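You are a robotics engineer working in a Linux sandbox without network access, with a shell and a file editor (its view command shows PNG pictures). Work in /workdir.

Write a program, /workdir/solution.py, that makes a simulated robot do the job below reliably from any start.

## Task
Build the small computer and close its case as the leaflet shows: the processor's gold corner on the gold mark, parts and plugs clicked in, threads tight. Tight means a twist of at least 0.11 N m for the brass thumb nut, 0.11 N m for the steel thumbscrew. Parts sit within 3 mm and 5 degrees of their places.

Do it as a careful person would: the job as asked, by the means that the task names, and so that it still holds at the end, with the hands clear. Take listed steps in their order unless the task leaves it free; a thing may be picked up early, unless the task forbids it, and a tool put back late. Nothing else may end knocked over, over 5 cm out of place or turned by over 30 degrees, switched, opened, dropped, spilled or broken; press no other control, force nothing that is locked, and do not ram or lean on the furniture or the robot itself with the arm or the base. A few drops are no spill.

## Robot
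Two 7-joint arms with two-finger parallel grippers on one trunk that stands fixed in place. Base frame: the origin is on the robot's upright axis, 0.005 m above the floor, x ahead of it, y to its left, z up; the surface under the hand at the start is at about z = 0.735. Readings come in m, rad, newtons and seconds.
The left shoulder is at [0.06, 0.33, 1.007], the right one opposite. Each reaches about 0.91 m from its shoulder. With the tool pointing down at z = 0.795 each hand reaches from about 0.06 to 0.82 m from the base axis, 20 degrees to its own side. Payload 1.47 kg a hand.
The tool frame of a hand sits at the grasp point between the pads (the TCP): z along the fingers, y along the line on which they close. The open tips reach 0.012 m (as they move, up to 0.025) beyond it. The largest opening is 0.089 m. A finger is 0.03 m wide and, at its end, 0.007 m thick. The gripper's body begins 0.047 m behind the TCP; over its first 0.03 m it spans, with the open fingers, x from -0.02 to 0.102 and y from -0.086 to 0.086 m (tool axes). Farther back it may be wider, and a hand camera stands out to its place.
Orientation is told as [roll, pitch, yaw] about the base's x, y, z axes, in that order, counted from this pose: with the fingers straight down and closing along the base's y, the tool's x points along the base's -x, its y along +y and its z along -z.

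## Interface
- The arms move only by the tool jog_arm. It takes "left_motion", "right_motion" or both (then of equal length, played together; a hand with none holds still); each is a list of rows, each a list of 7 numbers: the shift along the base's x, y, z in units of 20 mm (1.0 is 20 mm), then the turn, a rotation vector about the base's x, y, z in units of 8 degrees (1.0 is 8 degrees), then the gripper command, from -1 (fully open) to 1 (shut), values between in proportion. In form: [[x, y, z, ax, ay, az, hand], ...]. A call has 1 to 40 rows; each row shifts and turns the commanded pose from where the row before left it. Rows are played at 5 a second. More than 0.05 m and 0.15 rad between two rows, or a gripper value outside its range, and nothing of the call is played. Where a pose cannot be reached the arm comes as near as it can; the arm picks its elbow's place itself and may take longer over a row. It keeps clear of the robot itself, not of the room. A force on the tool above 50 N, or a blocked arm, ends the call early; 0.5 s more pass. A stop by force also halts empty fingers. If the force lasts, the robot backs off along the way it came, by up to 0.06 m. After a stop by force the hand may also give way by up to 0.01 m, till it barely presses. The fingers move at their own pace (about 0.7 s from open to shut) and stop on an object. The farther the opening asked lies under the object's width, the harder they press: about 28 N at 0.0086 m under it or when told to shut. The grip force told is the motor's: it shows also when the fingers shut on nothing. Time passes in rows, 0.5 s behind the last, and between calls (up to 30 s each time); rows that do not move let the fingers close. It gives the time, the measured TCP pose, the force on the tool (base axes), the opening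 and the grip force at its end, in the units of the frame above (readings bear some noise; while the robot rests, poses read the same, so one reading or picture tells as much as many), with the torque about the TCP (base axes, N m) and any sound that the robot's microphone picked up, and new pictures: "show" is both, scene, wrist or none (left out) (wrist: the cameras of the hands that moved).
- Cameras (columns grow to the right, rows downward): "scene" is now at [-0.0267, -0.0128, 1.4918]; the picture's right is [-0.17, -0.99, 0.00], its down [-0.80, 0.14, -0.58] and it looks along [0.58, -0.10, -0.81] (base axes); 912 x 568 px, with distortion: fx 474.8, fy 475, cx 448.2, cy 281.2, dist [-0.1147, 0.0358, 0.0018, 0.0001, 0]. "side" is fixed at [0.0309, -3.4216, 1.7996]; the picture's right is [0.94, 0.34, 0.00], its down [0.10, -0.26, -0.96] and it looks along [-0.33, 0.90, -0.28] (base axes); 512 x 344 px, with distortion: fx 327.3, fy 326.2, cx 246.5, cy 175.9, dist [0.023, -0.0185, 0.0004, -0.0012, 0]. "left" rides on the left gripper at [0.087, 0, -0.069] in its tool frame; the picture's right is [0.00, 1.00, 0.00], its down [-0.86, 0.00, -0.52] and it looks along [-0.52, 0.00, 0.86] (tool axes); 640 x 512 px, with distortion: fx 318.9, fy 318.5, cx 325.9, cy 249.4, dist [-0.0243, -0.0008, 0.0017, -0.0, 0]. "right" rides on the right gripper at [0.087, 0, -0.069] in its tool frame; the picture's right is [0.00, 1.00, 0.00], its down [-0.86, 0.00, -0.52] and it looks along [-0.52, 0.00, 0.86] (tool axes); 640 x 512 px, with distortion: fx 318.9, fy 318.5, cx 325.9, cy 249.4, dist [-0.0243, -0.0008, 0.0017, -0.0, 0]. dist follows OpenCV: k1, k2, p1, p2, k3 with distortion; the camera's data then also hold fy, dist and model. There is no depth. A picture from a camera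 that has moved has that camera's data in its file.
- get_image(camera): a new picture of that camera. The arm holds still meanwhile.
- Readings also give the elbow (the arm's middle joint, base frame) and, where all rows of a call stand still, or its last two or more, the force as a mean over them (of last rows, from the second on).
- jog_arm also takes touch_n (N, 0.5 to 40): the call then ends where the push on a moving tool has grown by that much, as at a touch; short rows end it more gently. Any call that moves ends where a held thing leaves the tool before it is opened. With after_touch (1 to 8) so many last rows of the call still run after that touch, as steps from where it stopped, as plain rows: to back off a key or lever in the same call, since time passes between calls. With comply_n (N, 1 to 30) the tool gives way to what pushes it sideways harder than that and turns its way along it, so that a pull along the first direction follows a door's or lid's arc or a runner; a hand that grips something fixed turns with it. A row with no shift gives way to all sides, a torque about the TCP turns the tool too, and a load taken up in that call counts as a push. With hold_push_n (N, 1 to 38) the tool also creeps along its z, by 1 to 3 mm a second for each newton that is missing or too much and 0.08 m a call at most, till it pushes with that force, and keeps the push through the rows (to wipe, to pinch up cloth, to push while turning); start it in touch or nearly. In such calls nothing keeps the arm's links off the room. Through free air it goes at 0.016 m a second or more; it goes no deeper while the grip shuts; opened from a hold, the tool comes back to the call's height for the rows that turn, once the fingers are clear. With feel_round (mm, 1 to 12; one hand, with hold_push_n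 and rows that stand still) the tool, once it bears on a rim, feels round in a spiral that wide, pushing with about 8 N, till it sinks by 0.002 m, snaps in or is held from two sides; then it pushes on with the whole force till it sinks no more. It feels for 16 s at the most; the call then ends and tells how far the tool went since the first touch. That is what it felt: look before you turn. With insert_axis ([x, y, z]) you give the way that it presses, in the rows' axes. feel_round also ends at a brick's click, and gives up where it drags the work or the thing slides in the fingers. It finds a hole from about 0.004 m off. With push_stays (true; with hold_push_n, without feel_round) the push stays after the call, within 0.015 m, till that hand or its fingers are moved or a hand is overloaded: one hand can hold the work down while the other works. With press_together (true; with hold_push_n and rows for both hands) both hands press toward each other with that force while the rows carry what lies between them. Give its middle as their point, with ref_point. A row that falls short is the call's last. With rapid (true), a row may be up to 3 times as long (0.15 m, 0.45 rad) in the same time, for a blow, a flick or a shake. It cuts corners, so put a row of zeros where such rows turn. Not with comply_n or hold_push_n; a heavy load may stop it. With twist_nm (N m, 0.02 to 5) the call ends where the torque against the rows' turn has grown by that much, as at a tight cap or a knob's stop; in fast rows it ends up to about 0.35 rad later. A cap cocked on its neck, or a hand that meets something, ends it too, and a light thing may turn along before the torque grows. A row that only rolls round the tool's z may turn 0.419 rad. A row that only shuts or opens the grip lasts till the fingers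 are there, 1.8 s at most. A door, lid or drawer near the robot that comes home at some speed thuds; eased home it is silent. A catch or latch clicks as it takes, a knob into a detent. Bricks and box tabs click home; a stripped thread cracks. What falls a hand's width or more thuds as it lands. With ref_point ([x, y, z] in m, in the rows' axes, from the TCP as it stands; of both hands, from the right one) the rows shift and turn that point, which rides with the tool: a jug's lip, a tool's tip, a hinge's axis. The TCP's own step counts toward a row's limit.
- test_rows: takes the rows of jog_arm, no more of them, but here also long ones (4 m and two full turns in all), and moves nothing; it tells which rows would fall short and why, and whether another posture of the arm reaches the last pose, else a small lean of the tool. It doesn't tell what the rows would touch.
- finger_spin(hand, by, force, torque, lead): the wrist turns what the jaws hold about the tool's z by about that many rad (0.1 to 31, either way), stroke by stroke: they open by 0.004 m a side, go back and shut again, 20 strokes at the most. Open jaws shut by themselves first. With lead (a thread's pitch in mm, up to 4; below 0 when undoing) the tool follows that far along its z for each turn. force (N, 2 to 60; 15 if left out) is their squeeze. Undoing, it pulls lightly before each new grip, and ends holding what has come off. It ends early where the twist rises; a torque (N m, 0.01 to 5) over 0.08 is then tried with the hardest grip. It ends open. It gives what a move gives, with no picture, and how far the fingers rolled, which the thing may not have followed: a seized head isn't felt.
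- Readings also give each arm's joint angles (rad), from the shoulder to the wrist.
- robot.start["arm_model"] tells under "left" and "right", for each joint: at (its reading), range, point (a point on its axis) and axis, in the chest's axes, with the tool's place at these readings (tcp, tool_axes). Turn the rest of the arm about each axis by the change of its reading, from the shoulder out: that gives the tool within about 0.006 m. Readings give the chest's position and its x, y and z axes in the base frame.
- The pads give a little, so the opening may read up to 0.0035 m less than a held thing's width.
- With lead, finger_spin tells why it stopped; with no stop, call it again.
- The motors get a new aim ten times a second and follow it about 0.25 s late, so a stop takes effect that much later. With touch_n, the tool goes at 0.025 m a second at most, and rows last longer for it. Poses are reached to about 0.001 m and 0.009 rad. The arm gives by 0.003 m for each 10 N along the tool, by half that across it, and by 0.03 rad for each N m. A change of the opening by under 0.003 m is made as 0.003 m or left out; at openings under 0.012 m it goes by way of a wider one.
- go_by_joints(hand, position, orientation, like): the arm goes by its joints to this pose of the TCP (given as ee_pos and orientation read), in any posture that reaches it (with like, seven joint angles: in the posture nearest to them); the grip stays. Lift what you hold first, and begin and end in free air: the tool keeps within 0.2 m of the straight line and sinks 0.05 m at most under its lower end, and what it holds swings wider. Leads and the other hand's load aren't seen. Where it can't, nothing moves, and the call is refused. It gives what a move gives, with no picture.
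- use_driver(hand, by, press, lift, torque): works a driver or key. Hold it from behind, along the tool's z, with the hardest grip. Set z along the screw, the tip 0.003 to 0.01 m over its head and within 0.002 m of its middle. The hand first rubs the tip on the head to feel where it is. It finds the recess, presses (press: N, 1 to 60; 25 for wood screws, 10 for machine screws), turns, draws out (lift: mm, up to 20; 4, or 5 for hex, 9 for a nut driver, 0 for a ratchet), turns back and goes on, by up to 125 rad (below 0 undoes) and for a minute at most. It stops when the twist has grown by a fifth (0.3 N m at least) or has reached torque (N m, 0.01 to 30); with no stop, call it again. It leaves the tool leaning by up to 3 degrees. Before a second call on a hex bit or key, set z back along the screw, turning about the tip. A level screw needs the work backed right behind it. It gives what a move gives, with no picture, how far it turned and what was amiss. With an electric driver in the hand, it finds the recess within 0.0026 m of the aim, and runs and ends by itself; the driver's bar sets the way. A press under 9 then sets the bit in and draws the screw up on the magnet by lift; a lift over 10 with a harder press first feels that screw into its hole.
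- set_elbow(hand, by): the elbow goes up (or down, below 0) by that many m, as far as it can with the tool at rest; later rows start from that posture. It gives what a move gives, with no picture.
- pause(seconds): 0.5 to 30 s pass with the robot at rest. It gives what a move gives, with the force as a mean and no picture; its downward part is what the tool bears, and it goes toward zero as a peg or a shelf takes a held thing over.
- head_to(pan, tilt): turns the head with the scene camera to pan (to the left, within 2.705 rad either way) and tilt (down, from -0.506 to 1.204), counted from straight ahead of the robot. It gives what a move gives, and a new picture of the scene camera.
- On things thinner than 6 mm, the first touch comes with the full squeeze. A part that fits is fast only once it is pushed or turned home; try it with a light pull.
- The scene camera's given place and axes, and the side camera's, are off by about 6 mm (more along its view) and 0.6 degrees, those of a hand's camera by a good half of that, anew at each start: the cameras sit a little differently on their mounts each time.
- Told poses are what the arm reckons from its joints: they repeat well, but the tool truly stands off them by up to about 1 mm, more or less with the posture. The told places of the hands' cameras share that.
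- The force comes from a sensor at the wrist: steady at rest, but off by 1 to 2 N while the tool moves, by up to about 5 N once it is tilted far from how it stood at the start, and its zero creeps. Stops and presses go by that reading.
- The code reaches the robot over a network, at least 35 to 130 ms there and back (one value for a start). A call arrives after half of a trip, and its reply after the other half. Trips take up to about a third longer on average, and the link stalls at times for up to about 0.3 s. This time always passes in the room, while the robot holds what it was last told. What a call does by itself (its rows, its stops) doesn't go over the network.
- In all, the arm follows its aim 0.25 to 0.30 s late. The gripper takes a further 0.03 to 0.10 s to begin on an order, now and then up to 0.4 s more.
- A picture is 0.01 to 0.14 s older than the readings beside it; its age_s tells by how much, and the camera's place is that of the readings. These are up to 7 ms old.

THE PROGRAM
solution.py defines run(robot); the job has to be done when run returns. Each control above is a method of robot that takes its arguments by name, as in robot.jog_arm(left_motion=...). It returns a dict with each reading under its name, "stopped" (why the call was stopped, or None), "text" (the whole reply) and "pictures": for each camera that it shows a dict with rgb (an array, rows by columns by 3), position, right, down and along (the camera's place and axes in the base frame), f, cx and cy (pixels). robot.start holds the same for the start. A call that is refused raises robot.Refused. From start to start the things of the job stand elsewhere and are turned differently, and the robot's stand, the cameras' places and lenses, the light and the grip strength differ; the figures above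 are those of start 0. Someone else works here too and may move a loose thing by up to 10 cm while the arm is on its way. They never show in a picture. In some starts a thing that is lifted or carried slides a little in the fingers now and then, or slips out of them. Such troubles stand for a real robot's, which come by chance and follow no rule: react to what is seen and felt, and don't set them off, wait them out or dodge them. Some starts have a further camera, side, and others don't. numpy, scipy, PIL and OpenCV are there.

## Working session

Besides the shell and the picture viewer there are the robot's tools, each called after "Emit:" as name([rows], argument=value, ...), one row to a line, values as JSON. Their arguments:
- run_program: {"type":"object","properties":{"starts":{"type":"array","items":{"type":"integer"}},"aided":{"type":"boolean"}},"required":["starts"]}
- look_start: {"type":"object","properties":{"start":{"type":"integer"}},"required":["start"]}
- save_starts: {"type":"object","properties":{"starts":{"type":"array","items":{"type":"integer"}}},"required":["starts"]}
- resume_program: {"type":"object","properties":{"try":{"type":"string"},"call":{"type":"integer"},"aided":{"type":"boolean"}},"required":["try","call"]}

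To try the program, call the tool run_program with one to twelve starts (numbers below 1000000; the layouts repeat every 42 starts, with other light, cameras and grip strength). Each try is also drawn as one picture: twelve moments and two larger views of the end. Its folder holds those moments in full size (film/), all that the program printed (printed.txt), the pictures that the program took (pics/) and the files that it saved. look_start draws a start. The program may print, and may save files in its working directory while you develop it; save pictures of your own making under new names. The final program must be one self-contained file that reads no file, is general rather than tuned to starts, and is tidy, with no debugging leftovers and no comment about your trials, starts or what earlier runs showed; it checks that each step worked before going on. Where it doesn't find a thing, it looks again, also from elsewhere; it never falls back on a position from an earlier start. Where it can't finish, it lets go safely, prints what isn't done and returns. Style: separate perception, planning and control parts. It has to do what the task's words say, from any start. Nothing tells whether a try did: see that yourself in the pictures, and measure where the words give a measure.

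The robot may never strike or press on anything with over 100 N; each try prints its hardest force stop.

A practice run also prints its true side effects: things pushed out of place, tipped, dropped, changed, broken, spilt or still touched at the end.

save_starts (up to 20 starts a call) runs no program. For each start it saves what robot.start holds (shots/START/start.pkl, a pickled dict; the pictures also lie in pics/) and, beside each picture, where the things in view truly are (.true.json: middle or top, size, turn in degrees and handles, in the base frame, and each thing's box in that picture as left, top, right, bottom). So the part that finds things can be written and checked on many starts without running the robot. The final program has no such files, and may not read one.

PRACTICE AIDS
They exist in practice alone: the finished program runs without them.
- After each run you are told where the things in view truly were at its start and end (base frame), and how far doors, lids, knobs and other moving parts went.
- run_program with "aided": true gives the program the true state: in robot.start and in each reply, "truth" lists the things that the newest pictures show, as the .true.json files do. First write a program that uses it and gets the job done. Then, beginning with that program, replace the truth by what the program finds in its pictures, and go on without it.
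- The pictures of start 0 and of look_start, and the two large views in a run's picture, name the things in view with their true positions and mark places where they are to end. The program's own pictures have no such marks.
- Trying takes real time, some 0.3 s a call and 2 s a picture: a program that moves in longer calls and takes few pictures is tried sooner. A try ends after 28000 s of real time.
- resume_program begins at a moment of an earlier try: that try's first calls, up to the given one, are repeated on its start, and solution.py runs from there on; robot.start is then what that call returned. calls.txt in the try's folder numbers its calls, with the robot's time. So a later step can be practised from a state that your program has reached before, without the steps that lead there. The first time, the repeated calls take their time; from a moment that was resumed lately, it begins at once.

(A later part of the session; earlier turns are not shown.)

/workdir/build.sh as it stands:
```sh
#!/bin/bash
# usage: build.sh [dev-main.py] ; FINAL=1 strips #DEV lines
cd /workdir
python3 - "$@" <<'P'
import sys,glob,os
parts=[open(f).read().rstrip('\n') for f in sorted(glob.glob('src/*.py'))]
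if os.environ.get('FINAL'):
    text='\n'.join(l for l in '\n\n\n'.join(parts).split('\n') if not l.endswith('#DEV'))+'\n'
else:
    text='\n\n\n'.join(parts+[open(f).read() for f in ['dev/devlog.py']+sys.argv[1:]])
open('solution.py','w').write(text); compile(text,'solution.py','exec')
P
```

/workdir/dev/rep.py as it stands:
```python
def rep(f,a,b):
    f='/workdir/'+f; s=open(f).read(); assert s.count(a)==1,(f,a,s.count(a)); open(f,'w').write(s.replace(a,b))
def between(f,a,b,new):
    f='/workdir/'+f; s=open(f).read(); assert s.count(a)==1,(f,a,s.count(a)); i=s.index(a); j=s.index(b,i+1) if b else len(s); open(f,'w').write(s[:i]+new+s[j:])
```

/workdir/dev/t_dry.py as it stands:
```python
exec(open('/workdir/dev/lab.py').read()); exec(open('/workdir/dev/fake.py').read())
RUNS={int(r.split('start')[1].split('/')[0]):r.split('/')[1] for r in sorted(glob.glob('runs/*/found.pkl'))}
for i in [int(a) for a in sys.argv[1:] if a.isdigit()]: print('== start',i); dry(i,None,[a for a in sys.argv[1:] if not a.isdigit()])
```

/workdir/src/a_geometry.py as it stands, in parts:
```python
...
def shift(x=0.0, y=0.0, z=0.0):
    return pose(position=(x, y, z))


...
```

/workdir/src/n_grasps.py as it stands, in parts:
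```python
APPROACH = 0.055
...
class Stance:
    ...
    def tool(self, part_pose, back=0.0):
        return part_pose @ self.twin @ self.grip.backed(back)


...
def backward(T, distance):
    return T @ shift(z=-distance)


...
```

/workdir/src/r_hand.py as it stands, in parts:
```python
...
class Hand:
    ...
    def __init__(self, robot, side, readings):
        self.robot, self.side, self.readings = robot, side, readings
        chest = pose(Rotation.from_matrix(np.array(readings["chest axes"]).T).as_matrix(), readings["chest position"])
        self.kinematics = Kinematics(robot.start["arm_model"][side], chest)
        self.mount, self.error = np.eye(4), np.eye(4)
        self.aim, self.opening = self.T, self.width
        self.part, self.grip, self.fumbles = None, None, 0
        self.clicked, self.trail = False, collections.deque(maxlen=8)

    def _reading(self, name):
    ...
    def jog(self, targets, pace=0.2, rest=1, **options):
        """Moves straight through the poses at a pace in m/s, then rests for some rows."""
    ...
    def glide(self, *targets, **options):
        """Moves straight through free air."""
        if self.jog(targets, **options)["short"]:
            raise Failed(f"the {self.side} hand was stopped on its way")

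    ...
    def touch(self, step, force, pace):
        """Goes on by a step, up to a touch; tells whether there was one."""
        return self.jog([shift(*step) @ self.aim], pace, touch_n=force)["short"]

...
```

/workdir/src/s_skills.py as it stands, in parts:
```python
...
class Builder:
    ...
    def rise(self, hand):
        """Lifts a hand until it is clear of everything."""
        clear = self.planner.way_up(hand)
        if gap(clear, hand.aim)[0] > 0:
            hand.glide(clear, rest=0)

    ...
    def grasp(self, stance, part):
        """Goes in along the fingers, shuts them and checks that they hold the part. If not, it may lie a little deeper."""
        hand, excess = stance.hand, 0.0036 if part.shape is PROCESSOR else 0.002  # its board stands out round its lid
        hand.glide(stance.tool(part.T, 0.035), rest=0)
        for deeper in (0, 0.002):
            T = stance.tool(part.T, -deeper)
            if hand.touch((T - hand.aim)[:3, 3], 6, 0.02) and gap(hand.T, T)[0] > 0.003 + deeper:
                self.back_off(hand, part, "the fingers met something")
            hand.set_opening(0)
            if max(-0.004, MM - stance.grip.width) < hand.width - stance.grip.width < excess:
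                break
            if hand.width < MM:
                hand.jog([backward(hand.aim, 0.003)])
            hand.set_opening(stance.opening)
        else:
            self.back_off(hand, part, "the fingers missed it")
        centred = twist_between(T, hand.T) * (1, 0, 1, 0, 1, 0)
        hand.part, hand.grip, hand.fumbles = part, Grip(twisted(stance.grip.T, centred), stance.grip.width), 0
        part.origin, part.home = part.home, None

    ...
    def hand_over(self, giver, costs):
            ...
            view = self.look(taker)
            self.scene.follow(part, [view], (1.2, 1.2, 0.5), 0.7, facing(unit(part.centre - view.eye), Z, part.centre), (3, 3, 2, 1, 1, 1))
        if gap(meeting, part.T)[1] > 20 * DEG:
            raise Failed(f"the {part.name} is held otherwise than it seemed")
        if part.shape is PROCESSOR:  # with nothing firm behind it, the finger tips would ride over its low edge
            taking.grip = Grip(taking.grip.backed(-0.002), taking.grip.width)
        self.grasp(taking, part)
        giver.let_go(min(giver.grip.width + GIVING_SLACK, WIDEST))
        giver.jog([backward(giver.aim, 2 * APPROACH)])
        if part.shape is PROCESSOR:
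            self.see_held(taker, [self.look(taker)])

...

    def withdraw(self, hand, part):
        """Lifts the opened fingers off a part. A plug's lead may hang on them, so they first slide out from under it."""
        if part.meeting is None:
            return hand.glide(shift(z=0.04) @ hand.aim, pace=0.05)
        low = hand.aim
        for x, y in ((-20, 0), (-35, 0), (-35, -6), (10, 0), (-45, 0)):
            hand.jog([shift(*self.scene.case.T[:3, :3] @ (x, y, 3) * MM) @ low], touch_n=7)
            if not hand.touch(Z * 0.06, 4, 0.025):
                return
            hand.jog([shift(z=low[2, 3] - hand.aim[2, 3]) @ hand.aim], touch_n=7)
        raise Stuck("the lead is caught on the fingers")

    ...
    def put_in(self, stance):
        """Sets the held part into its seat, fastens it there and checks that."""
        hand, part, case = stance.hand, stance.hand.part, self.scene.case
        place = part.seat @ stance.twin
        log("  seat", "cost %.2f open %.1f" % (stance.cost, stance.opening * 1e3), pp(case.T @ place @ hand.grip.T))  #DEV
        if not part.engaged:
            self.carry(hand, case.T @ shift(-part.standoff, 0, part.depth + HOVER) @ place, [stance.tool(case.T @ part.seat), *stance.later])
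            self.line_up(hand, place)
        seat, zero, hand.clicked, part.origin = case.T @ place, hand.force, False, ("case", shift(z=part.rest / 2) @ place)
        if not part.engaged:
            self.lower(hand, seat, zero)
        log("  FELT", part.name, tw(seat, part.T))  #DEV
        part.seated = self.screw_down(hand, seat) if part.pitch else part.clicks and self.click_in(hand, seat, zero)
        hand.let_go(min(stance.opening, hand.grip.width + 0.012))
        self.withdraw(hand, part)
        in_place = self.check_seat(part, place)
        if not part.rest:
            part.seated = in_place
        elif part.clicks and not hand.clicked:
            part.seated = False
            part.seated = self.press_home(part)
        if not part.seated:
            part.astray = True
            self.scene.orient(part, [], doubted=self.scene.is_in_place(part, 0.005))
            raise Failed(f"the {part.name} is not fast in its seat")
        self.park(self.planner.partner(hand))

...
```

```bash
cd /workdir && cat src/n_grasps.py
```

```text
APPROACH = 0.055
HOVER = 0.008
HAND_OVER_COST, SET_ASIDE_COST = 3.0, 11.0
CRAMPED_COST, DESPERATE_COST = 9.0, 15.0
STROKE = 1.6  # rad of one turning stroke on a thread
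HOOD_LIFT, HOOD_TURNING_PLACE = 0.14, (0.56, -0.33)
GIVING_SLACK, TAKING_SLACK = 0.012, 0.018
EASY_REACH = 0.85  # from a shoulder
DRAG_GRIPS = (top_pinch(0 * Z, X, 0) + top_pinch(0 * Z, Y, 0)  # on a top at the origin, to be dragged along x
              + [grip for lean in (33, 43) for grip in pinch(-5 * bearing(0, 90 + lean), -bearing(0, lean), X, 0, lean / 60)])


@dataclass(eq=False)
class Stance:
    """How a hand stands to a part, and the opening that leaves its fingers room there."""
    hand: "Hand"
    grip: Grip
    twin: np.ndarray
    opening: float
    cost: float
    later: list = ()

    def tool(self, part_pose, back=0.0):
        return part_pose @ self.twin @ self.grip.backed(back)


def cheapest(stances):
    return min((stance for stance in stances if np.isfinite(stance.cost)), key=lambda stance: stance.cost, default=None)


def backward(T, distance):
    return T @ shift(z=-distance)


def upward(T, distance):
    return shift(z=1.3 * distance) @ T


def finger_room(poses, width, scenery):
    """The opening for a grip that passes through some tool poses, and a cost that grows as the room shrinks."""
    scenery = scenery[np.linalg.norm(scenery.centre - poses[0][:3, 3], axis=1) < scenery.radius + 0.3]

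    def free(opening, nudge=np.eye(4)):
        return all(gripper_shape(min(opening, WIDEST)).at(nudge @ T).clearance(scenery, 0.002) > 0.2 * MM for T in poses)

    slacks = list(itertools.takewhile(lambda slack: free(width + slack), np.array((0, 3, 5, 8, 12, 18, 26)) * MM))
    if len(slacks) < 2:
        return WIDEST, np.inf
    sideways = unit(np.cross(poses[0][:3, 1], Z))
    blocked = sum(not free(width + slacks[-1] / 2, shift(*sideways * step * MM)) for step in (-4, -1.5, 1.5, 4))
    return min(width + min(slacks[-1], MM + 0.65 * slacks[-1]), WIDEST), 0.15 * (7 - len(slacks)) ** 2 + 0.5 * blocked ** 2


def waists(part):
    """Places where a part as it lies has two opposite faces side by side: the middle, the way across and the width."""
    shape, up, found = part.shape[part.shape.hard], part.T[2, :3], {}
    for i in np.argsort(-np.prod(shape.half, 1))[:3]:
        R, half, centre = shape.R[i], shape.half[i], shape.centre[i]
        closings = list(R.T)
        if shape.round[i]:
            level = unit(np.cross(R[:, 2], up + 0.01 * R[:, 0]))
            closings[:2] = axis_rotations(R[:, 2], np.array((0, -12, 12, -24, 24, -60, 60, 90)) * DEG) @ level
        top, along = centre + up * (0.999 - shape[[i]].cast(centre + up, -up[None])[0]), R[:, half.argmax()] * half.max()
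        places = [centre, top] + [centre + share * along for share in (-0.7, 0.7) if half.max() > 0.012]
        for closing, place in itertools.product((way for way in closings if abs(way @ up) < 0.55), places):
            (near, _, facing_near), (far, _, facing_far) = (shape.cast(place + side * closing, -side * closing[None]) for side in (1, -1))
            if min(facing_near[0] @ closing, -facing_far[0] @ closing) > 0.98 and 2 - near[0] - far[0] < WIDEST - 0.01:
                middle = place + closing * (far - near) / 2
                found[tuple(np.r_[middle * 400, np.abs(closing) * 20, closing @ up * 20].round())] = middle, closing, 2 - near[0] - far[0]
    return found.values()


def loose_grips(part, scenery):
    """Grips from above that have room on a part as it lies, with the deepest bite for each way of standing to it."""
    up = part.T[2, :3]
    scenery = scenery[np.linalg.norm(scenery.centre - part.T[:3, 3], axis=1) < scenery.radius + 0.25].at(inverse(part.T))
    leans = [0] + [side * lean for lean in (0.25, 0.45, 0.65, 0.85) for side in (-1, 1)]
    for (middle, closing, width), lean, aside in itertools.product(waists(part), leans, (0, -12, 12)):
        along = unit(closing * (closing @ up) - up + lean * np.cross(closing, up))
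        lever = np.linalg.norm(np.cross(middle - part.middle, up))
        for bite in (14, 8, 4, 2.5, 1.5):
            tips = middle / MM + bite * along + aside * np.cross(closing, along)
            grips = [grip for grip in pinch(tips, along, closing, round(width / MM, 1), 3 / min(bite, 15 - abs(aside)) + 30 * lever + abs(lean))
                     if all(gripper_shape(grip.width + slack).at(grip.T).clearance(scenery, 0.002) > 0.2 * MM for slack in (3 * MM, 0))]
            if grips and gripper_shape(grips[0].width + 1.5 * MM).at(grips[0].T).clearance(part.shape, 0.002) > 0.5 * MM:
                yield from grips
                break


@functools.lru_cache(200)
def second_grips(part, grip):
    """The grips that have room on a part beside a first one: each with its twin, its opening and a cost for little room."""
    def swept(width, slack):
        opened = gripper_shape(min(width + slack, WIDEST))
        return Shape.join([gripper_shape(width), opened, opened.at(shift(z=-0.025))])

    holding, found = swept(grip.width, GIVING_SLACK).at(grip.T), []
    for new in (*part.grips, *part.spare_grips):
        taking = swept(new.width, TAKING_SLACK).at(new.T)
        for twin in (twin for twin in part.twins if (twin @ new.T)[:3, 2] @ grip.T[:3, 2] < 0.3):
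            room = taking.at(twin).clearance(holding, 0.005)
            if room > -0.5 * MM:
                found.append((new, twin, min(new.width + TAKING_SLACK, WIDEST), 4 * max(0, 1.5 - room / MM) - 50 * room))
    return found


class Planner:
    """Chooses grips, viewpoints and routes for the hands as they stand in the scene."""

    def __init__(self, scene, hands):
        self.scene, self.hands = scene, hands
        self.failures = []  # the hands and tool poses at which a step went wrong
        self.graze = 0.0    # by how much the fingers may overlap the scenery, once they have found no room
        self.parked = {hand: Reach(hand.kinematics, scene.obstacles()).posture([self.parking(hand)])[0] for hand in hands}

    @staticmethod
    def parking(hand):
        return facing(-Z, X, (0.4, 0.34 if hand.side == "left" else -0.43, 1.13))

    def partner(self, hand):
        return self.hands[hand is self.hands[0]]

    def blame(self, hand, T):
        """A cost that makes a hand stand otherwise where a step has gone wrong before."""
        return sum(1 + (gap(T, tool)[1] < 0.1) for other, tool in self.failures if other is hand and gap(T, tool)[0] < 0.12)

    def reach(self, hand, partner_joints=None, without=None, hands_meet=False, load=None):
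        partner = self.partner(hand)
        places, radii = Reach(partner.kinematics, None, load=partner.load).balls(partner.joints if partner_joints is None else partner_joints)
        count = len(partner.kinematics.ball_radii if hands_meet else radii)
        return Reach(hand.kinematics, self.scene.obstacles(hand.part, without), (places[:, :count], radii[:count]), load or hand.load)

    def route(self, hand, poses):
        """Postures that lead to above the first pose, in a posture that suits them all; None if there are none."""
        reach = self.reach(hand, hands_meet=bool(self.partner(hand).part))
        joints, cost = reach.posture([reach.above(poses[0]), *poses], hand.joints)
        return self.reach(hand).route(hand.joints, joints, hand.trail) if np.isfinite(cost) else None

    def is_free(self, part):
        """Whether a part can be swung about with the arm."""
        return part.meeting is None and part is not self.scene.hood and not part.engaged

    def carrying(self, part, start, end):
        """The poses through which a plug or the hood is carried straight; none for parts that swing with the arm."""
        if part.meeting is not None:
            return [shift(*self.scene.case.T[:3, :3] @ part.detour * MM) @ halfway(start, end), end]
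        if part is not self.scene.hood:
            return []
        height, yaw = self.scene.level + HOOD_LIFT, wrap(yaw_of(end) - yaw_of(start))
        turning = [flat_pose(*HOOD_TURNING_PLACE, height, yaw_of(start) + angle) for angle in np.linspace(0, yaw, 6)]
        nearer = shift(*self.scene.case.T[:3, 0] * min(0, 0.62 - start[0, 3])) @ start
        return [shift(z=0.04) @ start] + [shift(z=height - T[2, 3]) @ T for T in (nearer, *turning, end)] + [end]

    def stances(self, part, part_pose, hand, grip, way_out, carried=(), twins=None):
        """A stance for each twin of a part at a pose; `way_out` gives the tool's pose before or after."""
        scenery = self.scene.finger_obstacles(part, self.graze)
        load = None if grip in part.presses else part.bounds.at(inverse(grip.T))
        reach = self.reach(hand, self.parked[self.partner(hand)], part, load=load)
        for twin in twins or part.twins:
            T, *later = (pose @ twin @ grip.T for pose in (part_pose, *carried))
            if T[2, 2] < -0.3:
                opening, cost = finger_room([T, way_out(T, 0.02), way_out(T, APPROACH), *later], grip.width, scenery)
                if np.isfinite(cost):
                    cost += reach.posture([reach.above(way_out(T, APPROACH)), T, *later])[1]
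                    yield Stance(hand, grip, twin, opening, cost + self.blame(hand, T) + 0.1 * grip.cost, later)

    def seating(self, part, hand, grip):
        """The best stance for setting a part into its seat with a grip."""
        if part.pitch and (grip.T[2, 2] > -0.87 or abs(grip.T[2, 1]) > 0.1):
            return None
        seat = self.scene.case.T @ shift(z=part.drop) @ part.seat
        further = [seat @ turn(-Z * STROKE * share) for share in (0.5, 1) if part.pitch]
        if part.meeting is not None and not hand.part:
            further = self.carrying(part, seat, self.scene.case.T @ part.meeting)
        return cheapest(self.stances(part, seat, hand, grip, upward, further))

    def pressing(self, part):
        """The best stance for pressing on the top of a part that rests in its seat."""
        return cheapest(stance for hand, grip in itertools.product(self.hands, part.presses)
                        for stance in self.stances(part, self.scene.case.T @ part.seat, hand, grip, upward))

    def can_lay(self, hand, T):
        """Whether the hand can bring its part to a pose from above."""
        return bool(cheapest(self.stances(hand.part, shift(z=0.002) @ T, hand, hand.grip, upward, twins=hand.part.twins[:1])))

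    def free_place(self, hand):
        """A pose at which the held part touches the bench in a free place, or None. It is turned otherwise after each failure."""
        part, scene = hand.part, self.scene
        spots = apply(scene.case.T, [(x, y, 0.02) for x in np.arange(-0.17, 0.16, 0.03) for y in np.arange(-0.5, 0.52, 0.03)])
        room = scene.obstacles(part, scene.bench).distance(spots) - part.size
        attitude = hand.aim if hand.aim[2, 2] < -0.7 else facing(-Z, X)
        for spot in spots[np.argsort(0.05 * np.linalg.norm(spots - hand.aim[:3, 3], axis=1) - np.minimum(room, 0.06))[:40]]:
            for way in turns(4):
                lying = pose((turn(Z * len(self.failures)) @ way @ attitude)[:3, :3], spot) @ inverse(hand.grip.T)
                lowest = Shape.join([part.shape, gripper_shape(hand.grip.width).at(hand.grip.T)]).at(lying).corners()[:, 2].min()
                lying = shift(z=scene.level - lowest) @ lying
                if self.can_lay(hand, lying):
                    return lying
        return None

    def takings(self, part, giver, grip, costs):
        """The stances in which the other hand can take a part from a grip, with the costs from there on."""
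        taker = self.partner(giver)
        if part.meeting is not None and giver.side == "left":
            return []
        return [Stance(taker, new, twin, opening, HAND_OVER_COST + new.cost + costs[taker, new] + cost)
                for new, twin, opening, cost in second_grips(part, grip) if np.isfinite(costs[taker, new])]

    def costs_to_seat(self, part):
        """For each hand and grip, the cost of getting the part seated from there, by hand-overs if need be."""
        costs = {}
        for hand, grip in itertools.product(self.hands, (*part.grips, *part.spare_grips)):
            seating = self.seating(part, hand, grip) if grip in part.grips else None
            costs[hand, grip] = seating.cost if seating else np.inf
        for _ in range(2 if part.spare_grips else 0):
            costs = {key: min([cost, *(stance.cost for stance in self.takings(part, *key, costs))]) for key, cost in costs.items()}
        return costs

    def picking(self, part, costs):
        """The stance in which to pick a part up: with its own grips if they have room, else with any that has."""
        def rated(hand, grip, onward, twins):
            for stance in self.stances(part, part.T, hand, grip, backward, carried, twins):
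                stance.cost += grip.cost + onward + 3 * abs(stance.tool(part.T)[2, 1])
                yield stance

        carried = self.carrying(part, part.T, self.scene.case.T @ (part.seat if part.meeting is None else part.meeting))
        twins = CELL_TURNS if part.shape is CELL and not part.home else part.twins
        best = cheapest(stance for key, cost in costs.items() if np.isfinite(cost) for stance in rated(*key, cost, twins))
        if part is self.scene.hood or best and best.cost < (SET_ASIDE_COST + 2 if carried else CRAMPED_COST - 1):
            return best
        scenery = self.scene.finger_obstacles(part, self.graze)
        grips = sorted(loose_grips(part, scenery), key=lambda grip: grip.cost + finger_room([part.T @ grip.T], grip.width, scenery)[1])
        loose = (stance for grip in grips for hand in self.hands for stance in rated(hand, grip, 1, part.twins[:1]) if np.isfinite(stance.cost))
        for count, stance in enumerate(itertools.islice(loose, 720 // len(part.twins))):
            if not best or stance.cost < best.cost:
                ways = [self.seating(part, stance.hand, stance.grip), *self.takings(part, stance.hand, stance.grip, costs)]
                stance.cost += min([SET_ASIDE_COST - 1, *(way.cost for way in ways if way)])
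                best = cheapest([stance, best or stance])
            if count > 60 and best.cost < CRAMPED_COST:
                break
        return best

    def dragging(self, part):
        """The stance for dragging a part by its top, a little way to where it has more room."""
        scene, placed = self.scene, part.placed
        scenery, points = scene.scenery(part, scene.bench), placed.inner_points(100)[0]
        length = max(part.T[:3, :3].T * part.bounds.half.T * (1, 1, 0), key=np.linalg.norm)
        overlap = min(0, placed.clearance(scenery)) - 2.5 * MM

        def is_open(step):
            return (scene.bench.placed.distance(np.r_[(part.centre + 2 * step)[:2], scene.level]) < MM
                    and all(placed.at(shift(*share * step)).clearance(scenery) > overlap for share in (0.25, 0.5, 0.75, 1)))

        def gain(step):
            stretch = min(np.linalg.norm(part.centre + step - hand.kinematics.shoulder) for hand in self.hands)
            return np.minimum(scenery.distance(points + step + 0.012 * Z), 0.04).mean() - 0.5 * max(0, stretch - EASY_REACH)

        steps = sorted((distance * way[:3, :3] @ unit(length) for distance in (0.045, 0.02) for way in turns(16)), key=gain, reverse=True)
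        places = [part.centre + share * length for share in (0, -0.5, 0.5)]
        tops = [place + Z * (1 - min(2, *placed.cast(place + Z, -Z[None])[0])) for place in places]
        for step, top in itertools.product(filter(is_open, steps), (top for top in tops if top[2] > scene.level)):
            frame = inverse(part.T) @ facing(Z, step, top)
            grips = [Grip(frame @ grip.T, 0, 10 * grip.cost) for grip in DRAG_GRIPS]
            stance = cheapest(stance for hand, grip in itertools.product(self.hands, grips)
                              for stance in self.stances(part, part.T, hand, grip, backward, [shift(*step) @ part.T], part.twins[:1]))
            if stance:
                return stance
        return None

    def picking_cost(self, part, hood_pose):
        """What it would cost to pick a part up and seat it if the hood stood at that pose."""
        hood = self.scene.hood
        hood.T, actual = hood_pose, hood.T
        stance, hood.T = self.picking(part, self.costs_to_seat(part)), actual
        return stance.cost if stance else np.inf

    def hood_removal(self, part):
        """The stance for taking the hood to a free place right of the case, away from a part."""
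        hood, scenery = self.scene.hood, self.scene.scenery(self.scene.hood, self.scene.bench)
        places = [self.scene.case.T @ flat_pose(x, y, 0, yaw * DEG)
                  for x, y, yaw in itertools.product((0, 0.05, -0.05, 0.1, 0.16), (-0.43, -0.47, -0.39, -0.32), (-90, 90))]
        free = [shift(z=0.012) @ T for T in places if HOOD_BULK.at(T).clearance(scenery) > 0.015]
        free.sort(key=lambda T: -min(HOOD_BULK.at(T).distance(part.centre), 0.1))
        return cheapest(stance for T in free[:8] for grip in hood.grips
                        for stance in self.stances(hood, hood.T, self.hands[1], grip, backward, self.carrying(hood, hood.T, T)))

    def way_up(self, hand):
        """The pose above a hand at which it is clear of everything: drawn toward the shoulder if it is out of reach."""
        reach, inward = self.reach(hand), unit((hand.kinematics.shoulder - hand.aim[:3, 3]) * (1, 1, 0))
        poses = (reach.above(shift(*inward * distance) @ hand.aim) for distance in (0, 0.015, 0.03, 0.06))
        return next((T for T in poses if len(hand.kinematics.postures(T))), hand.aim)

    def meeting_poses(self, giver, taken, reach):
        """Poses in free air at which the held part could pass to a second tool pose in its frame, each with a cost."""
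        given = giver.grip.T
        spread = facing(unit(given[:3, 2] - taken[:3, 2]), given[:3, 2] + taken[:3, 2] + 0.01 * given[:3, 0], giver.part.middle)
        toward_taker = facing(-Y if giver.side == "left" else Y, -Z) @ inverse(spread)
        rolls = (0, -35, 35) if given[:3, 2] @ taken[:3, 2] > -0.9 else (0, -90, 90, 180)
        for (y, cost), yaw, roll in itertools.product(((0.2, 0), (0.08, 0.3)), (0, -35, 35), rolls):
            T = shift(*apply(self.scene.case.T, (-0.05, y, 0.06))) @ turn(Z * yaw * DEG) @ turn(Y * roll * DEG) @ toward_taker
            T = max((reach.above(T @ tool) @ inverse(tool) for tool in (given, taken)), key=lambda raised: raised[2, 3])
            yield T, cost + 4 * (T[2, 3] - self.scene.level)

    def meeting(self, giver, taking):
        """The pose at which a part is best handed over, and its cost."""
        part, taken, case = giver.part, taking.tool(np.eye(4)), self.scene.case.T
        alone, best = Reach(giver.kinematics, self.scene.obstacles(part), load=giver.load), (None, np.inf)
        for T, surcharge in self.meeting_poses(giver, taken, alone) if part.meeting is None else [(case @ part.meeting, 0)]:
            joints, cost = alone.posture([T @ giver.grip.T, backward(T @ giver.grip.T, APPROACH)], giver.joints)
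            cost += surcharge + self.blame(giver, T @ giver.grip.T) + self.blame(taking.hand, T @ taken)
            if cost < best[1]:
                beside, before = self.reach(taking.hand, joints, part, hands_meet=True), backward(T @ taken, 2 * APPROACH)
                way = [beside.above(before), before, *(later @ taken for later in (T, *self.carrying(part, T, case @ part.seat)))]
                best = min(best, (T, cost + beside.posture(way)[1]), key=lambda option: option[1])
        return best

    def route_to_see(self, hand, target, sights):
        """A route to the first of some sights of a target (direction, distance, camera sides) that the hand can get to."""
        partner = self.partner(hand)
        raised = Reach(partner.kinematics, self.scene.obstacles()).posture([shift(z=0.04) @ partner.aim], partner.joints, 20)[0]
        reach = self.reach(hand, None if raised is None else np.array([partner.joints, raised]))
        for direction, distance, sides in sights:
            poses = [T for T in (tool_to_see(target, direction, distance, side) for side in sides) if reach.hand_room(T) > 0.022]
            joints, cost, T = min(((*reach.posture([T], hand.joints, backhand=0), T) for T in poses), key=lambda option: option[1], default=(0, np.inf, 0))
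            if cost < 1.3 and reach.room(joints).min() > 0.018:
                route = reach.route(hand.joints, joints, hand.trail, roundabout=False)
                if route:
                    return route
        return []

    def route_to_watch(self, holder):
        """A route to where the other hand's camera best tells where a held part is."""
        part, hand = holder.part, self.partner(holder)
        foot = part.T @ shift(z=part.depth / 2)
        scenery = Shape.join([self.scene.scenery(part), gripper_shape(holder.width).at(holder.T)])
        target, nearest = apply(part.T, part.middle * (1, 1, 0.5)), 0.19 + part.size

        def information(camera):
            edges = Edges(View.imagined(camera), part.placed, scenery, 3 + 30 * part.size)
            J = edges.jacobian(foot) * np.repeat((MM, DEG), 3) * edges.weight[:, None]
            return J.T @ J

        def doubt(direction):
            variances = np.diag(np.linalg.inv(known + information(facing(-direction, Z, target + direction * nearest))))
            crossing = max(0, (unit(holder.kinematics.shoulder - target) - unit(hand.kinematics.shoulder - target)) @ direction)
            return variances @ (1, 1, 0.3, 0.1, 0.1, 0) * (1 + 6 * crossing)

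        known = information(holder.T @ CAMERA_ON_TOOL) + np.eye(6)
        directions = [bearing(azimuth, tilt) for azimuth in range(0, 360, 30) for tilt in (40, 58)]
        sights = [(value * (nearest + further) ** 2, direction, nearest + further)
                  for direction, value in zip(directions, map(doubt, directions)) for further in (0, 0.04, 0.09)]
        return self.route_to_see(hand, target, [(direction, distance, [side * unit(np.cross(Z, direction)) - Z for side in (0, -1, 1, -9, 9)])
                                                for _, direction, distance in sorted(sights, key=lambda sight: sight[0])])
```

```bash
cd /workdir && cat dev/l.sh dev/q.sh; dev/l.sh 030 97 495 550 230
```

```text
#!/bin/bash
# l.sh run start from to [width]
sed -n "$3,$4p" /workdir/runs/$1_start$2/log.txt | sed 's/  */ /g; s/\[ /[/g; s/ \]/]/g; s/stopped in row [0-9]* ([a-z]* hand)://; s/touch_n/tn/' | cut -c1-${5:-150}
#!/bin/bash
# q.sh run start from to [width]: without calls and sweeps
sed -n "$3,$4p" /workdir/runs/$1_start$2/log.txt | grep -v "^ *#\|swept\|spots\|stroke\|anchor" | sed 's/  */ /g; s/\[ /[/g; s/ \]/]/g; s/<run_path>.Failed: //' | cut -c1-${5:-130}
 pressed 7 [-3. 1. 5.9] [-0.07 -0.03 -0.04] sank 1.3 over floor 0.4 False
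 #361 t=589.1 L jog p [545.5 17.6 814.9] err [-0.4 0.6 0.3] F [-0.1 -1. 2.] w 11.2 
 pressed 7 [-2.6 1.2 6.3] [-0.09 0. -0.03] sank 1.7 over floor -1.3 False
 #362 t=590.4 L jog p [545.2 18.1 815.3] err [-0.3 0.5 0.4] F [-0.5 -1.2 1.7] w 11.2 
 #363 t=592.1 L jog p [545.3 16.8 814.5] err [-0.2 -0.8 -0.4] F [1.3 -3.5 0.9] w 16.0 
 #364 t=594.2 L jog p [542.8 13.4 802.9] err [-0.1 0.5 0.1] F [-0.1 -1.5 1.1] w 15.0 
 #365 t=595.8 L jog p [542.4 13.7 803.] err [-0.5 0.8 0.2] F [0.2 -1.8 0.6] w 11.2 
 follow power plug near 0.36 far 0.44 c 0.57 n 198 moved [1.03 -0.37 -1.6 -0.17 0.19 0.69]
 #368 t=598.0 L jog {'tn': 5} p [543. 13.3 811.5] err [0.1 0.5 -0.7] F [1.1 -1.9 -1.5] w 11.2 
 #369 t=599.2 L jog p [543. 14.2 811.1] err [0. 0.9 -0.4] F [1.2 -2. -1.5] w 11.2 
FAILED <run_path>.Failed: the power plug did not click in
 #370 t=600.5 L jog {'tn': 14} p [543.2 14.3 819.4] err [0.2 1. -2.1] F [2. -2.1 -4.] w 11.2 
 follow power plug near 0.33 far 0.50 c 0.52 n 139 moved [-1.64 0.48 -10.29 0.36 -4.25 0.35]
 #372 t=603.7 L jog {'tn': 8} p [556.2 -28.9 823.9] err [-0.1 1.5 0.6] F [0.1 0.4 -1.4] w 11.2 
 set aside [556.2 -28.9 823.9 122. -22. 42.]
 #373 t=605.3 L jog {'tn': 2.5} p [556. -29.2 821.1] err [-0.3 1.2 247.8] F [-0.2 0.4 -0.3] w 11.2  TOUCH 
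 #374 t=606.4 L jog p [556.7 -30.4 823.5] err [0.7 -1.2 2.4] F [-0.3 -0.4 4.3] w 24.8 
 #375 t=607.6 L jog {'tn': 7} p [553.1 -28.6 826.7] err [36.4 -26.7 -21.5] F [0.7 -1.9 0.4] w 24.8  TOUCH 
 #376 t=609.4 L jog p [549.2 -28.1 911.4] err [-4. 0.5 -5.3] F [-1.9 -0.5 -18.1] w 29.6 
 #377 t=612.7 L go_ p [463.3 196.9 1030.7] err [0.3 -0.5 -1.2] F [-0.1 0.3 0.5] w 24.5 {'heard': 'thud'} q [0.15 -0.54 0.13 2.55 0.25 0.63 0.26]
 #378 t=614.6 L go_ p [399.6 340.2 1129.] err [-0.4 0.2 -1.] F [-0.4 0.9 0.7] w 24.5 q [0. -0.45 -0.02 2. -0.01 1.58 -0.02]
 #379 t=618.2 R go_ p [446.8 -228. 1099.2] err [0.4 0.3 -0.6] F [0.4 0.8 0.3] w 0.0 q [0.34 -0.57 -0.01 2.32 -0.15 1.02 0.38]
 #381 t=620.7 R go_ p [582. -80.4 1101.2] err [-0. -1.2 -0.2] F [0.3 0.8 0.3] w 0.0 q [0.51 0.06 0.01 1.71 -0.23 1.03 0.6]
 #383 t=622.2 R go_ p [581. 72.3 1101.8] err [-0.6 -1. 0.3] F [0.2 1. 0.4] w 0.0 q [0.76 0.41 -0.02 1.23 -0.29 1.21 0.81]
 #385 t=624.1 R go_ p [464.7 181.1 1099.2] err [-0.9 -1. -0.2] F [0.4 0.9 0.4] w 0.0 q [0.73 0.3 0.22 1.44 -0.1 1.01 0.09]
 trace [([597, 22], 0.79), ([504, 184], 0.79), ([738, -52], 0.79)]
 #387 t=629.3 R go_ p [398.9 -432. 1130.3] err [-1.1 -2. 0.3] F [0.3 0.8 0.3] w 0.0 q [-0.09 -0.41 -0.15 1.96 -0.06 1.57 -0.23]
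 #388 t=631.3 L jog p [400. 339.8 1129.8] err [0. -0.2 -0.2] F [0. 0.4 0.1] w 0.0 
 #389 t=634.1 L go_ p [515. -37.3 963.2] err [0.1 0.8 0.7] F [0.2 0.5 0.3] w 0.0 q [0.76 0.19 -0.01 1.92 -0.39 0.77 1.]
 #391 t=636.2 L go_ p [514.7 86. 963.1] err [-0.2 -0.9 0.6] F [-0.2 0.3 0.6] w 0.0 q [0.63 -0.05 -0.08 2.23 -0.35 0.65 0.8]
 #393 t=638.5 L go_ p [608.2 24.9 963.3] err [-0.4 0.5 0.8] F [0.1 0.4 0.4] w 0.0 q [0.62 0.3 -0.07 1.79 -0.29 0.73 0.75]
 #395 t=641.1 L go_ p [421.8 123.9 963.] err [-0.1 -0.1 0.5] F [0.3 0.3 0.2] w 0.0 q [0.58 -0.39 0.02 2.56 -0.35 0.66 0.84]
 #397 t=642.7 L go_ p [422. 248.3 961.9] err [0.1 -0.6 -0.6] F [0. 0. 0.4] w 0.0 q [0.66 -0.65 -0.39 2.72 -0.55 0.71 0.66]
 #399 t=644.4 L go_ p [515.5 185.7 962.3] err [-0.1 -0.7 -0.2] F [0. 0.5 0.5] w 0.0 q [0.29 -0.2 0.05 2.4 -0.23 0.56 0.51]
 #401 t=646.5 L go_ p [400. 340.1 1130.] err [0. 0.1 0.] F [0. -0.3 0.3] w 0.0 q [0. -0.45 -0.02 2. -0.01 1.58 -0.02]
 #402 t=648.3 R go_ p [655.5 -113.9 961.7] err [-0.3 -0.8 -0.8] F [0.2 1. 0.4] w 0.0 q [0.35 0.31 0.03 1.79 -0.26 0.68 0.56]
 #404 t=650.4 R go_ p [656.4 11.6 963.1] err [0.6 -0.2 0.6] F [0.2 0.7 0.1] w 0.0 q [0.62 0.51 -0.05 1.48 -0.26 0.83 0.72]
 #406 t=651.8 R go_ p [750. -50.9 962.7] err [0.5 -0.3 0.2] F [0.1 0.8 0.1] w 0.0 q [0.45 0.73 -0.04 1.14 -0.17 0.91 0.51]
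 swept [([518, 186], 0.24), ([518, 186], 0.23), ([738, -39], 0.1), ([600, 22], 0.06)]
search power plug (0.17 s0.15 c0.41 p0.88 n294 [517. 187. 765.]) (0.13 s0.14 c0.33 p0.67 n386 [517. 186. 762.])
 swept [([514, 183], 0.23), ([518, 187], 0.21), ([511, 185], 0.21), ([519, 195], 0.2)]
search power plug (0.32 s0.33 c0.47 p0.33 n350 [518. 196. 759.]) (0.19 s0.15 c0.48 p0.87 n578 [509. 198. 780.]) (0.16 s0.19 c0.37 p0.43 n388 [518. 187. 760.])
 settle power plug 0.36 0.00 [0.04 0.01 0.11 -0.06 0.5 0.01] [0. 0. 0. 0. 0. 0.]
 #408 t=659.0 R go_ p [400.9 -429.1 1129.6] err [0.9 0.9 -0.4] F [0.4 0.7 0.3] w 0.0 q [-0.21 -0.39 -0.06 1.96 -0.02 1.57 -0.26]
 #409 t=661.0 L go_ p [437.8 141.3 922.1] err [-0.3 -0.4 -0.4] F [-0.1 0.3 0.5] w 0.0 q [0.52 -0.3 -0.01 2.61 -0.41 0.52 0.84]
 #411 t=662.6 L go_ p [437.9 250.2 922.8] err [-0.2 -0.4 0.3] F [-0.3 0.5 0.2] w 0.0 q [0.8 -0.54 -0.59 2.73 -0.73 0.58 0.78]
 #413 t=665.0 L go_ p [520. 196.6 922.3] err [0.2 0.4 -0.2] F [0.2 0.5 0.2] w 0.0 q [0.38 -0.12 -0.07 2.45 -0.3 0.44 0.55]
 swept [([514, 184], 0.2), ([507, 179], 0.19), ([738, -39], 0.1), ([600, 22], 0.06)]
search power plug (0.26 s0.21 c0.49 p0.83 n525 [514. 184. 764.]) (0.19 s0.14 c0.56 p0.89 n524 [507. 182. 775.])
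 swept [([526, 187], 0.2), ([523, 175], 0.2), ([508, 198], 0.2), ([511, 182], 0.19)]
search power plug (0.34 s0.21 c0.74 p0.82 n490 [510. 197. 765.]) (0.24 s0.18 c0.50 p0.89 n605 [512. 185. 779.]) (0.21 s0.18 c0.42 p0.88 n524 [517. 183. 773.])
 settle power plug 0.19 0.20 [1.32 0.98 3.62 -0.41 8.49 -2.13] [1.4 1.96 3.49 -1.76 8.68 -1.52]
 nudge left [515. 195.4 794.5 -180. 0. -150.2] [-17.35 -9.94 0.]
 #415 t=676.0 L go_ p [386.3 234.1 928.] err [0.6 -0.2 0.6] F [0.3 0.1 0.4] w 0.0 q [0.34 -0.54 -0. 2.71 -0.14 0.79 -0.88]
 #416 t=678.4 L go_ p [517.5 194. 857.6] err [2.5 -1.4 3.1] F [1.2 -0.4 4.6] w 0.0 q [0.23 0.17 0.06 2.17 -0.01 0.79 -2.33]
 #417 t=679.7 L jog p [529.4 194.1 830.9] err [14.4 -1.3 16.4] F [13.4 0.6 17.5] w 0.0 
```

```bash
cd /workdir && cat > /tmp/e7.py <<'E'
exec(open('/workdir/dev/rep.py').read())
S='src/s_skills.py'
rep(S,'''        """Lifts a hand until it is clear of everything."""
''','''        """Lifts a hand until it is clear of everything."""
        if hand.at_lead and not hand.part:
            self.withdraw(hand)
''')
rep(S,'''        hand.glide(stance.tool(part.T, 0.035), rest=0)
        for deeper''','''        hand.glide(stance.tool(part.T, 0.035), rest=0)
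        hand.at_lead = part.meeting is not None
        for deeper''')
rep(S,'''        giver.jog([backward(giver.aim, 2 * APPROACH)])
''','''        giver.jog([backward(giver.aim, 2 * APPROACH)])
        giver.at_lead = False
''')
rep(S,'def withdraw(self, hand, part):','def withdraw(self, hand):')
rep(S,'''        if part.meeting is None:
            return hand.glide(shift(z=0.04) @ hand.aim, pace=0.05)
        low = hand.aim
''','''        if not hand.at_lead:
            return hand.glide(shift(z=0.04) @ hand.aim, pace=0.05)
        low, hand.at_lead = hand.aim, False
''')
rep(S,'if not hand.touch(Z * 0.06, 4, 0.025):','if not hand.touch(Z * 0.09, 4, 0.025):')
rep(S,'self.withdraw(hand, part)','self.withdraw(hand)')
rep('src/r_hand.py','''        self.clicked, self.trail = False, collections.deque(maxlen=8)
''','''        self.clicked, self.at_lead, self.trail = False, False, collections.deque(maxlen=8)
''')
E
python3 /tmp/e7.py && grep -n "withdraw" dev/*.py | head; cat dev/dry.sh; ./build.sh dev/full.py && echo built
```

```text
#!/bin/bash
cd /workdir; export OMP_NUM_THREADS=1 OPENBLAS_NUM_THREADS=1
python3 dev/t_dry.py "$@" 2>&1 | tee /tmp/dry_$1.out | grep -vE "^      #|over seat|down\?|clicked|pressed|started|centre by|RESULT|watch $|FELT|top at|cpu" | sed 's/\[[^]]*\]//g' | tr -d '\n' | sed 's/PART/\n/g; s/== /\n==/g; s/  */ /g' | grep -E "==|pick|FAILED|GAVEUP" | cut -c1-${W:-400}
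built
```

```bash
cd /workdir && time dev/dry.sh 97 "data plug" "power plug" 2>&1 | tail; cat dev/ev.py | head -50
```

```text
==start 97views 18
 data plug pick right 6 cost 6.89 width 15.7 open 19.9 hand over 3 cost 4.44 + 0.74 seat cost 0.64 open 17.1 
 power plug pick right 3 cost 0.69 width 17.4 open 35.3 pick right 6 cost 8.06 width 29.3 open 42.0 hand over 5 cost 5.47 + 2.47 seat cost 1.40 open 16.8 
import sys,glob,re,os
run=sys.argv[1]; only=sys.argv[2:]
for d in sorted(glob.glob('/workdir/runs/%s_start*'%run),key=lambda d:int(d.split('start')[-1])):
    n=d.split('start')[-1]
    if only and n not in only or not os.path.exists(d+'/log.txt'): continue
    part,ev,first,t='survey',{}, {},0
    for i,l in enumerate(open(d+'/log.txt'),1):
        m=re.search(r' t=([\d.]+)',l)
        if m: t=m.group(1)
        if l.startswith('PART'):
            name=l[5:].split(' cpu')[0]
            if name!=part: part=name; first.setdefault(part,i)
        elif l.startswith('FAILED'): ev.setdefault(part,[]).append(l.split('Failed: ')[-1].split('Refusal: ')[-1].strip().replace('it slipped out of the fingers','SLIP').replace('the '+part+' ','').replace('the fingers ','')[:34]+'@%d'%i)
        elif l.startswith(('DROP','GAVE UP')): ev.setdefault(part,[]).append(l[:7].split()[0])
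        elif l.startswith(('  set aside','  draw','  nudge')): ev.setdefault(part,[]).append(l.split()[0])
    print('==',n,'t',t)
    for p,e in ev.items(): print('  ',p,'(%s):'%first.get(p,1),'; '.join(e))
real	0m11.327s
user	0m10.898s
sys	0m0.321s
```

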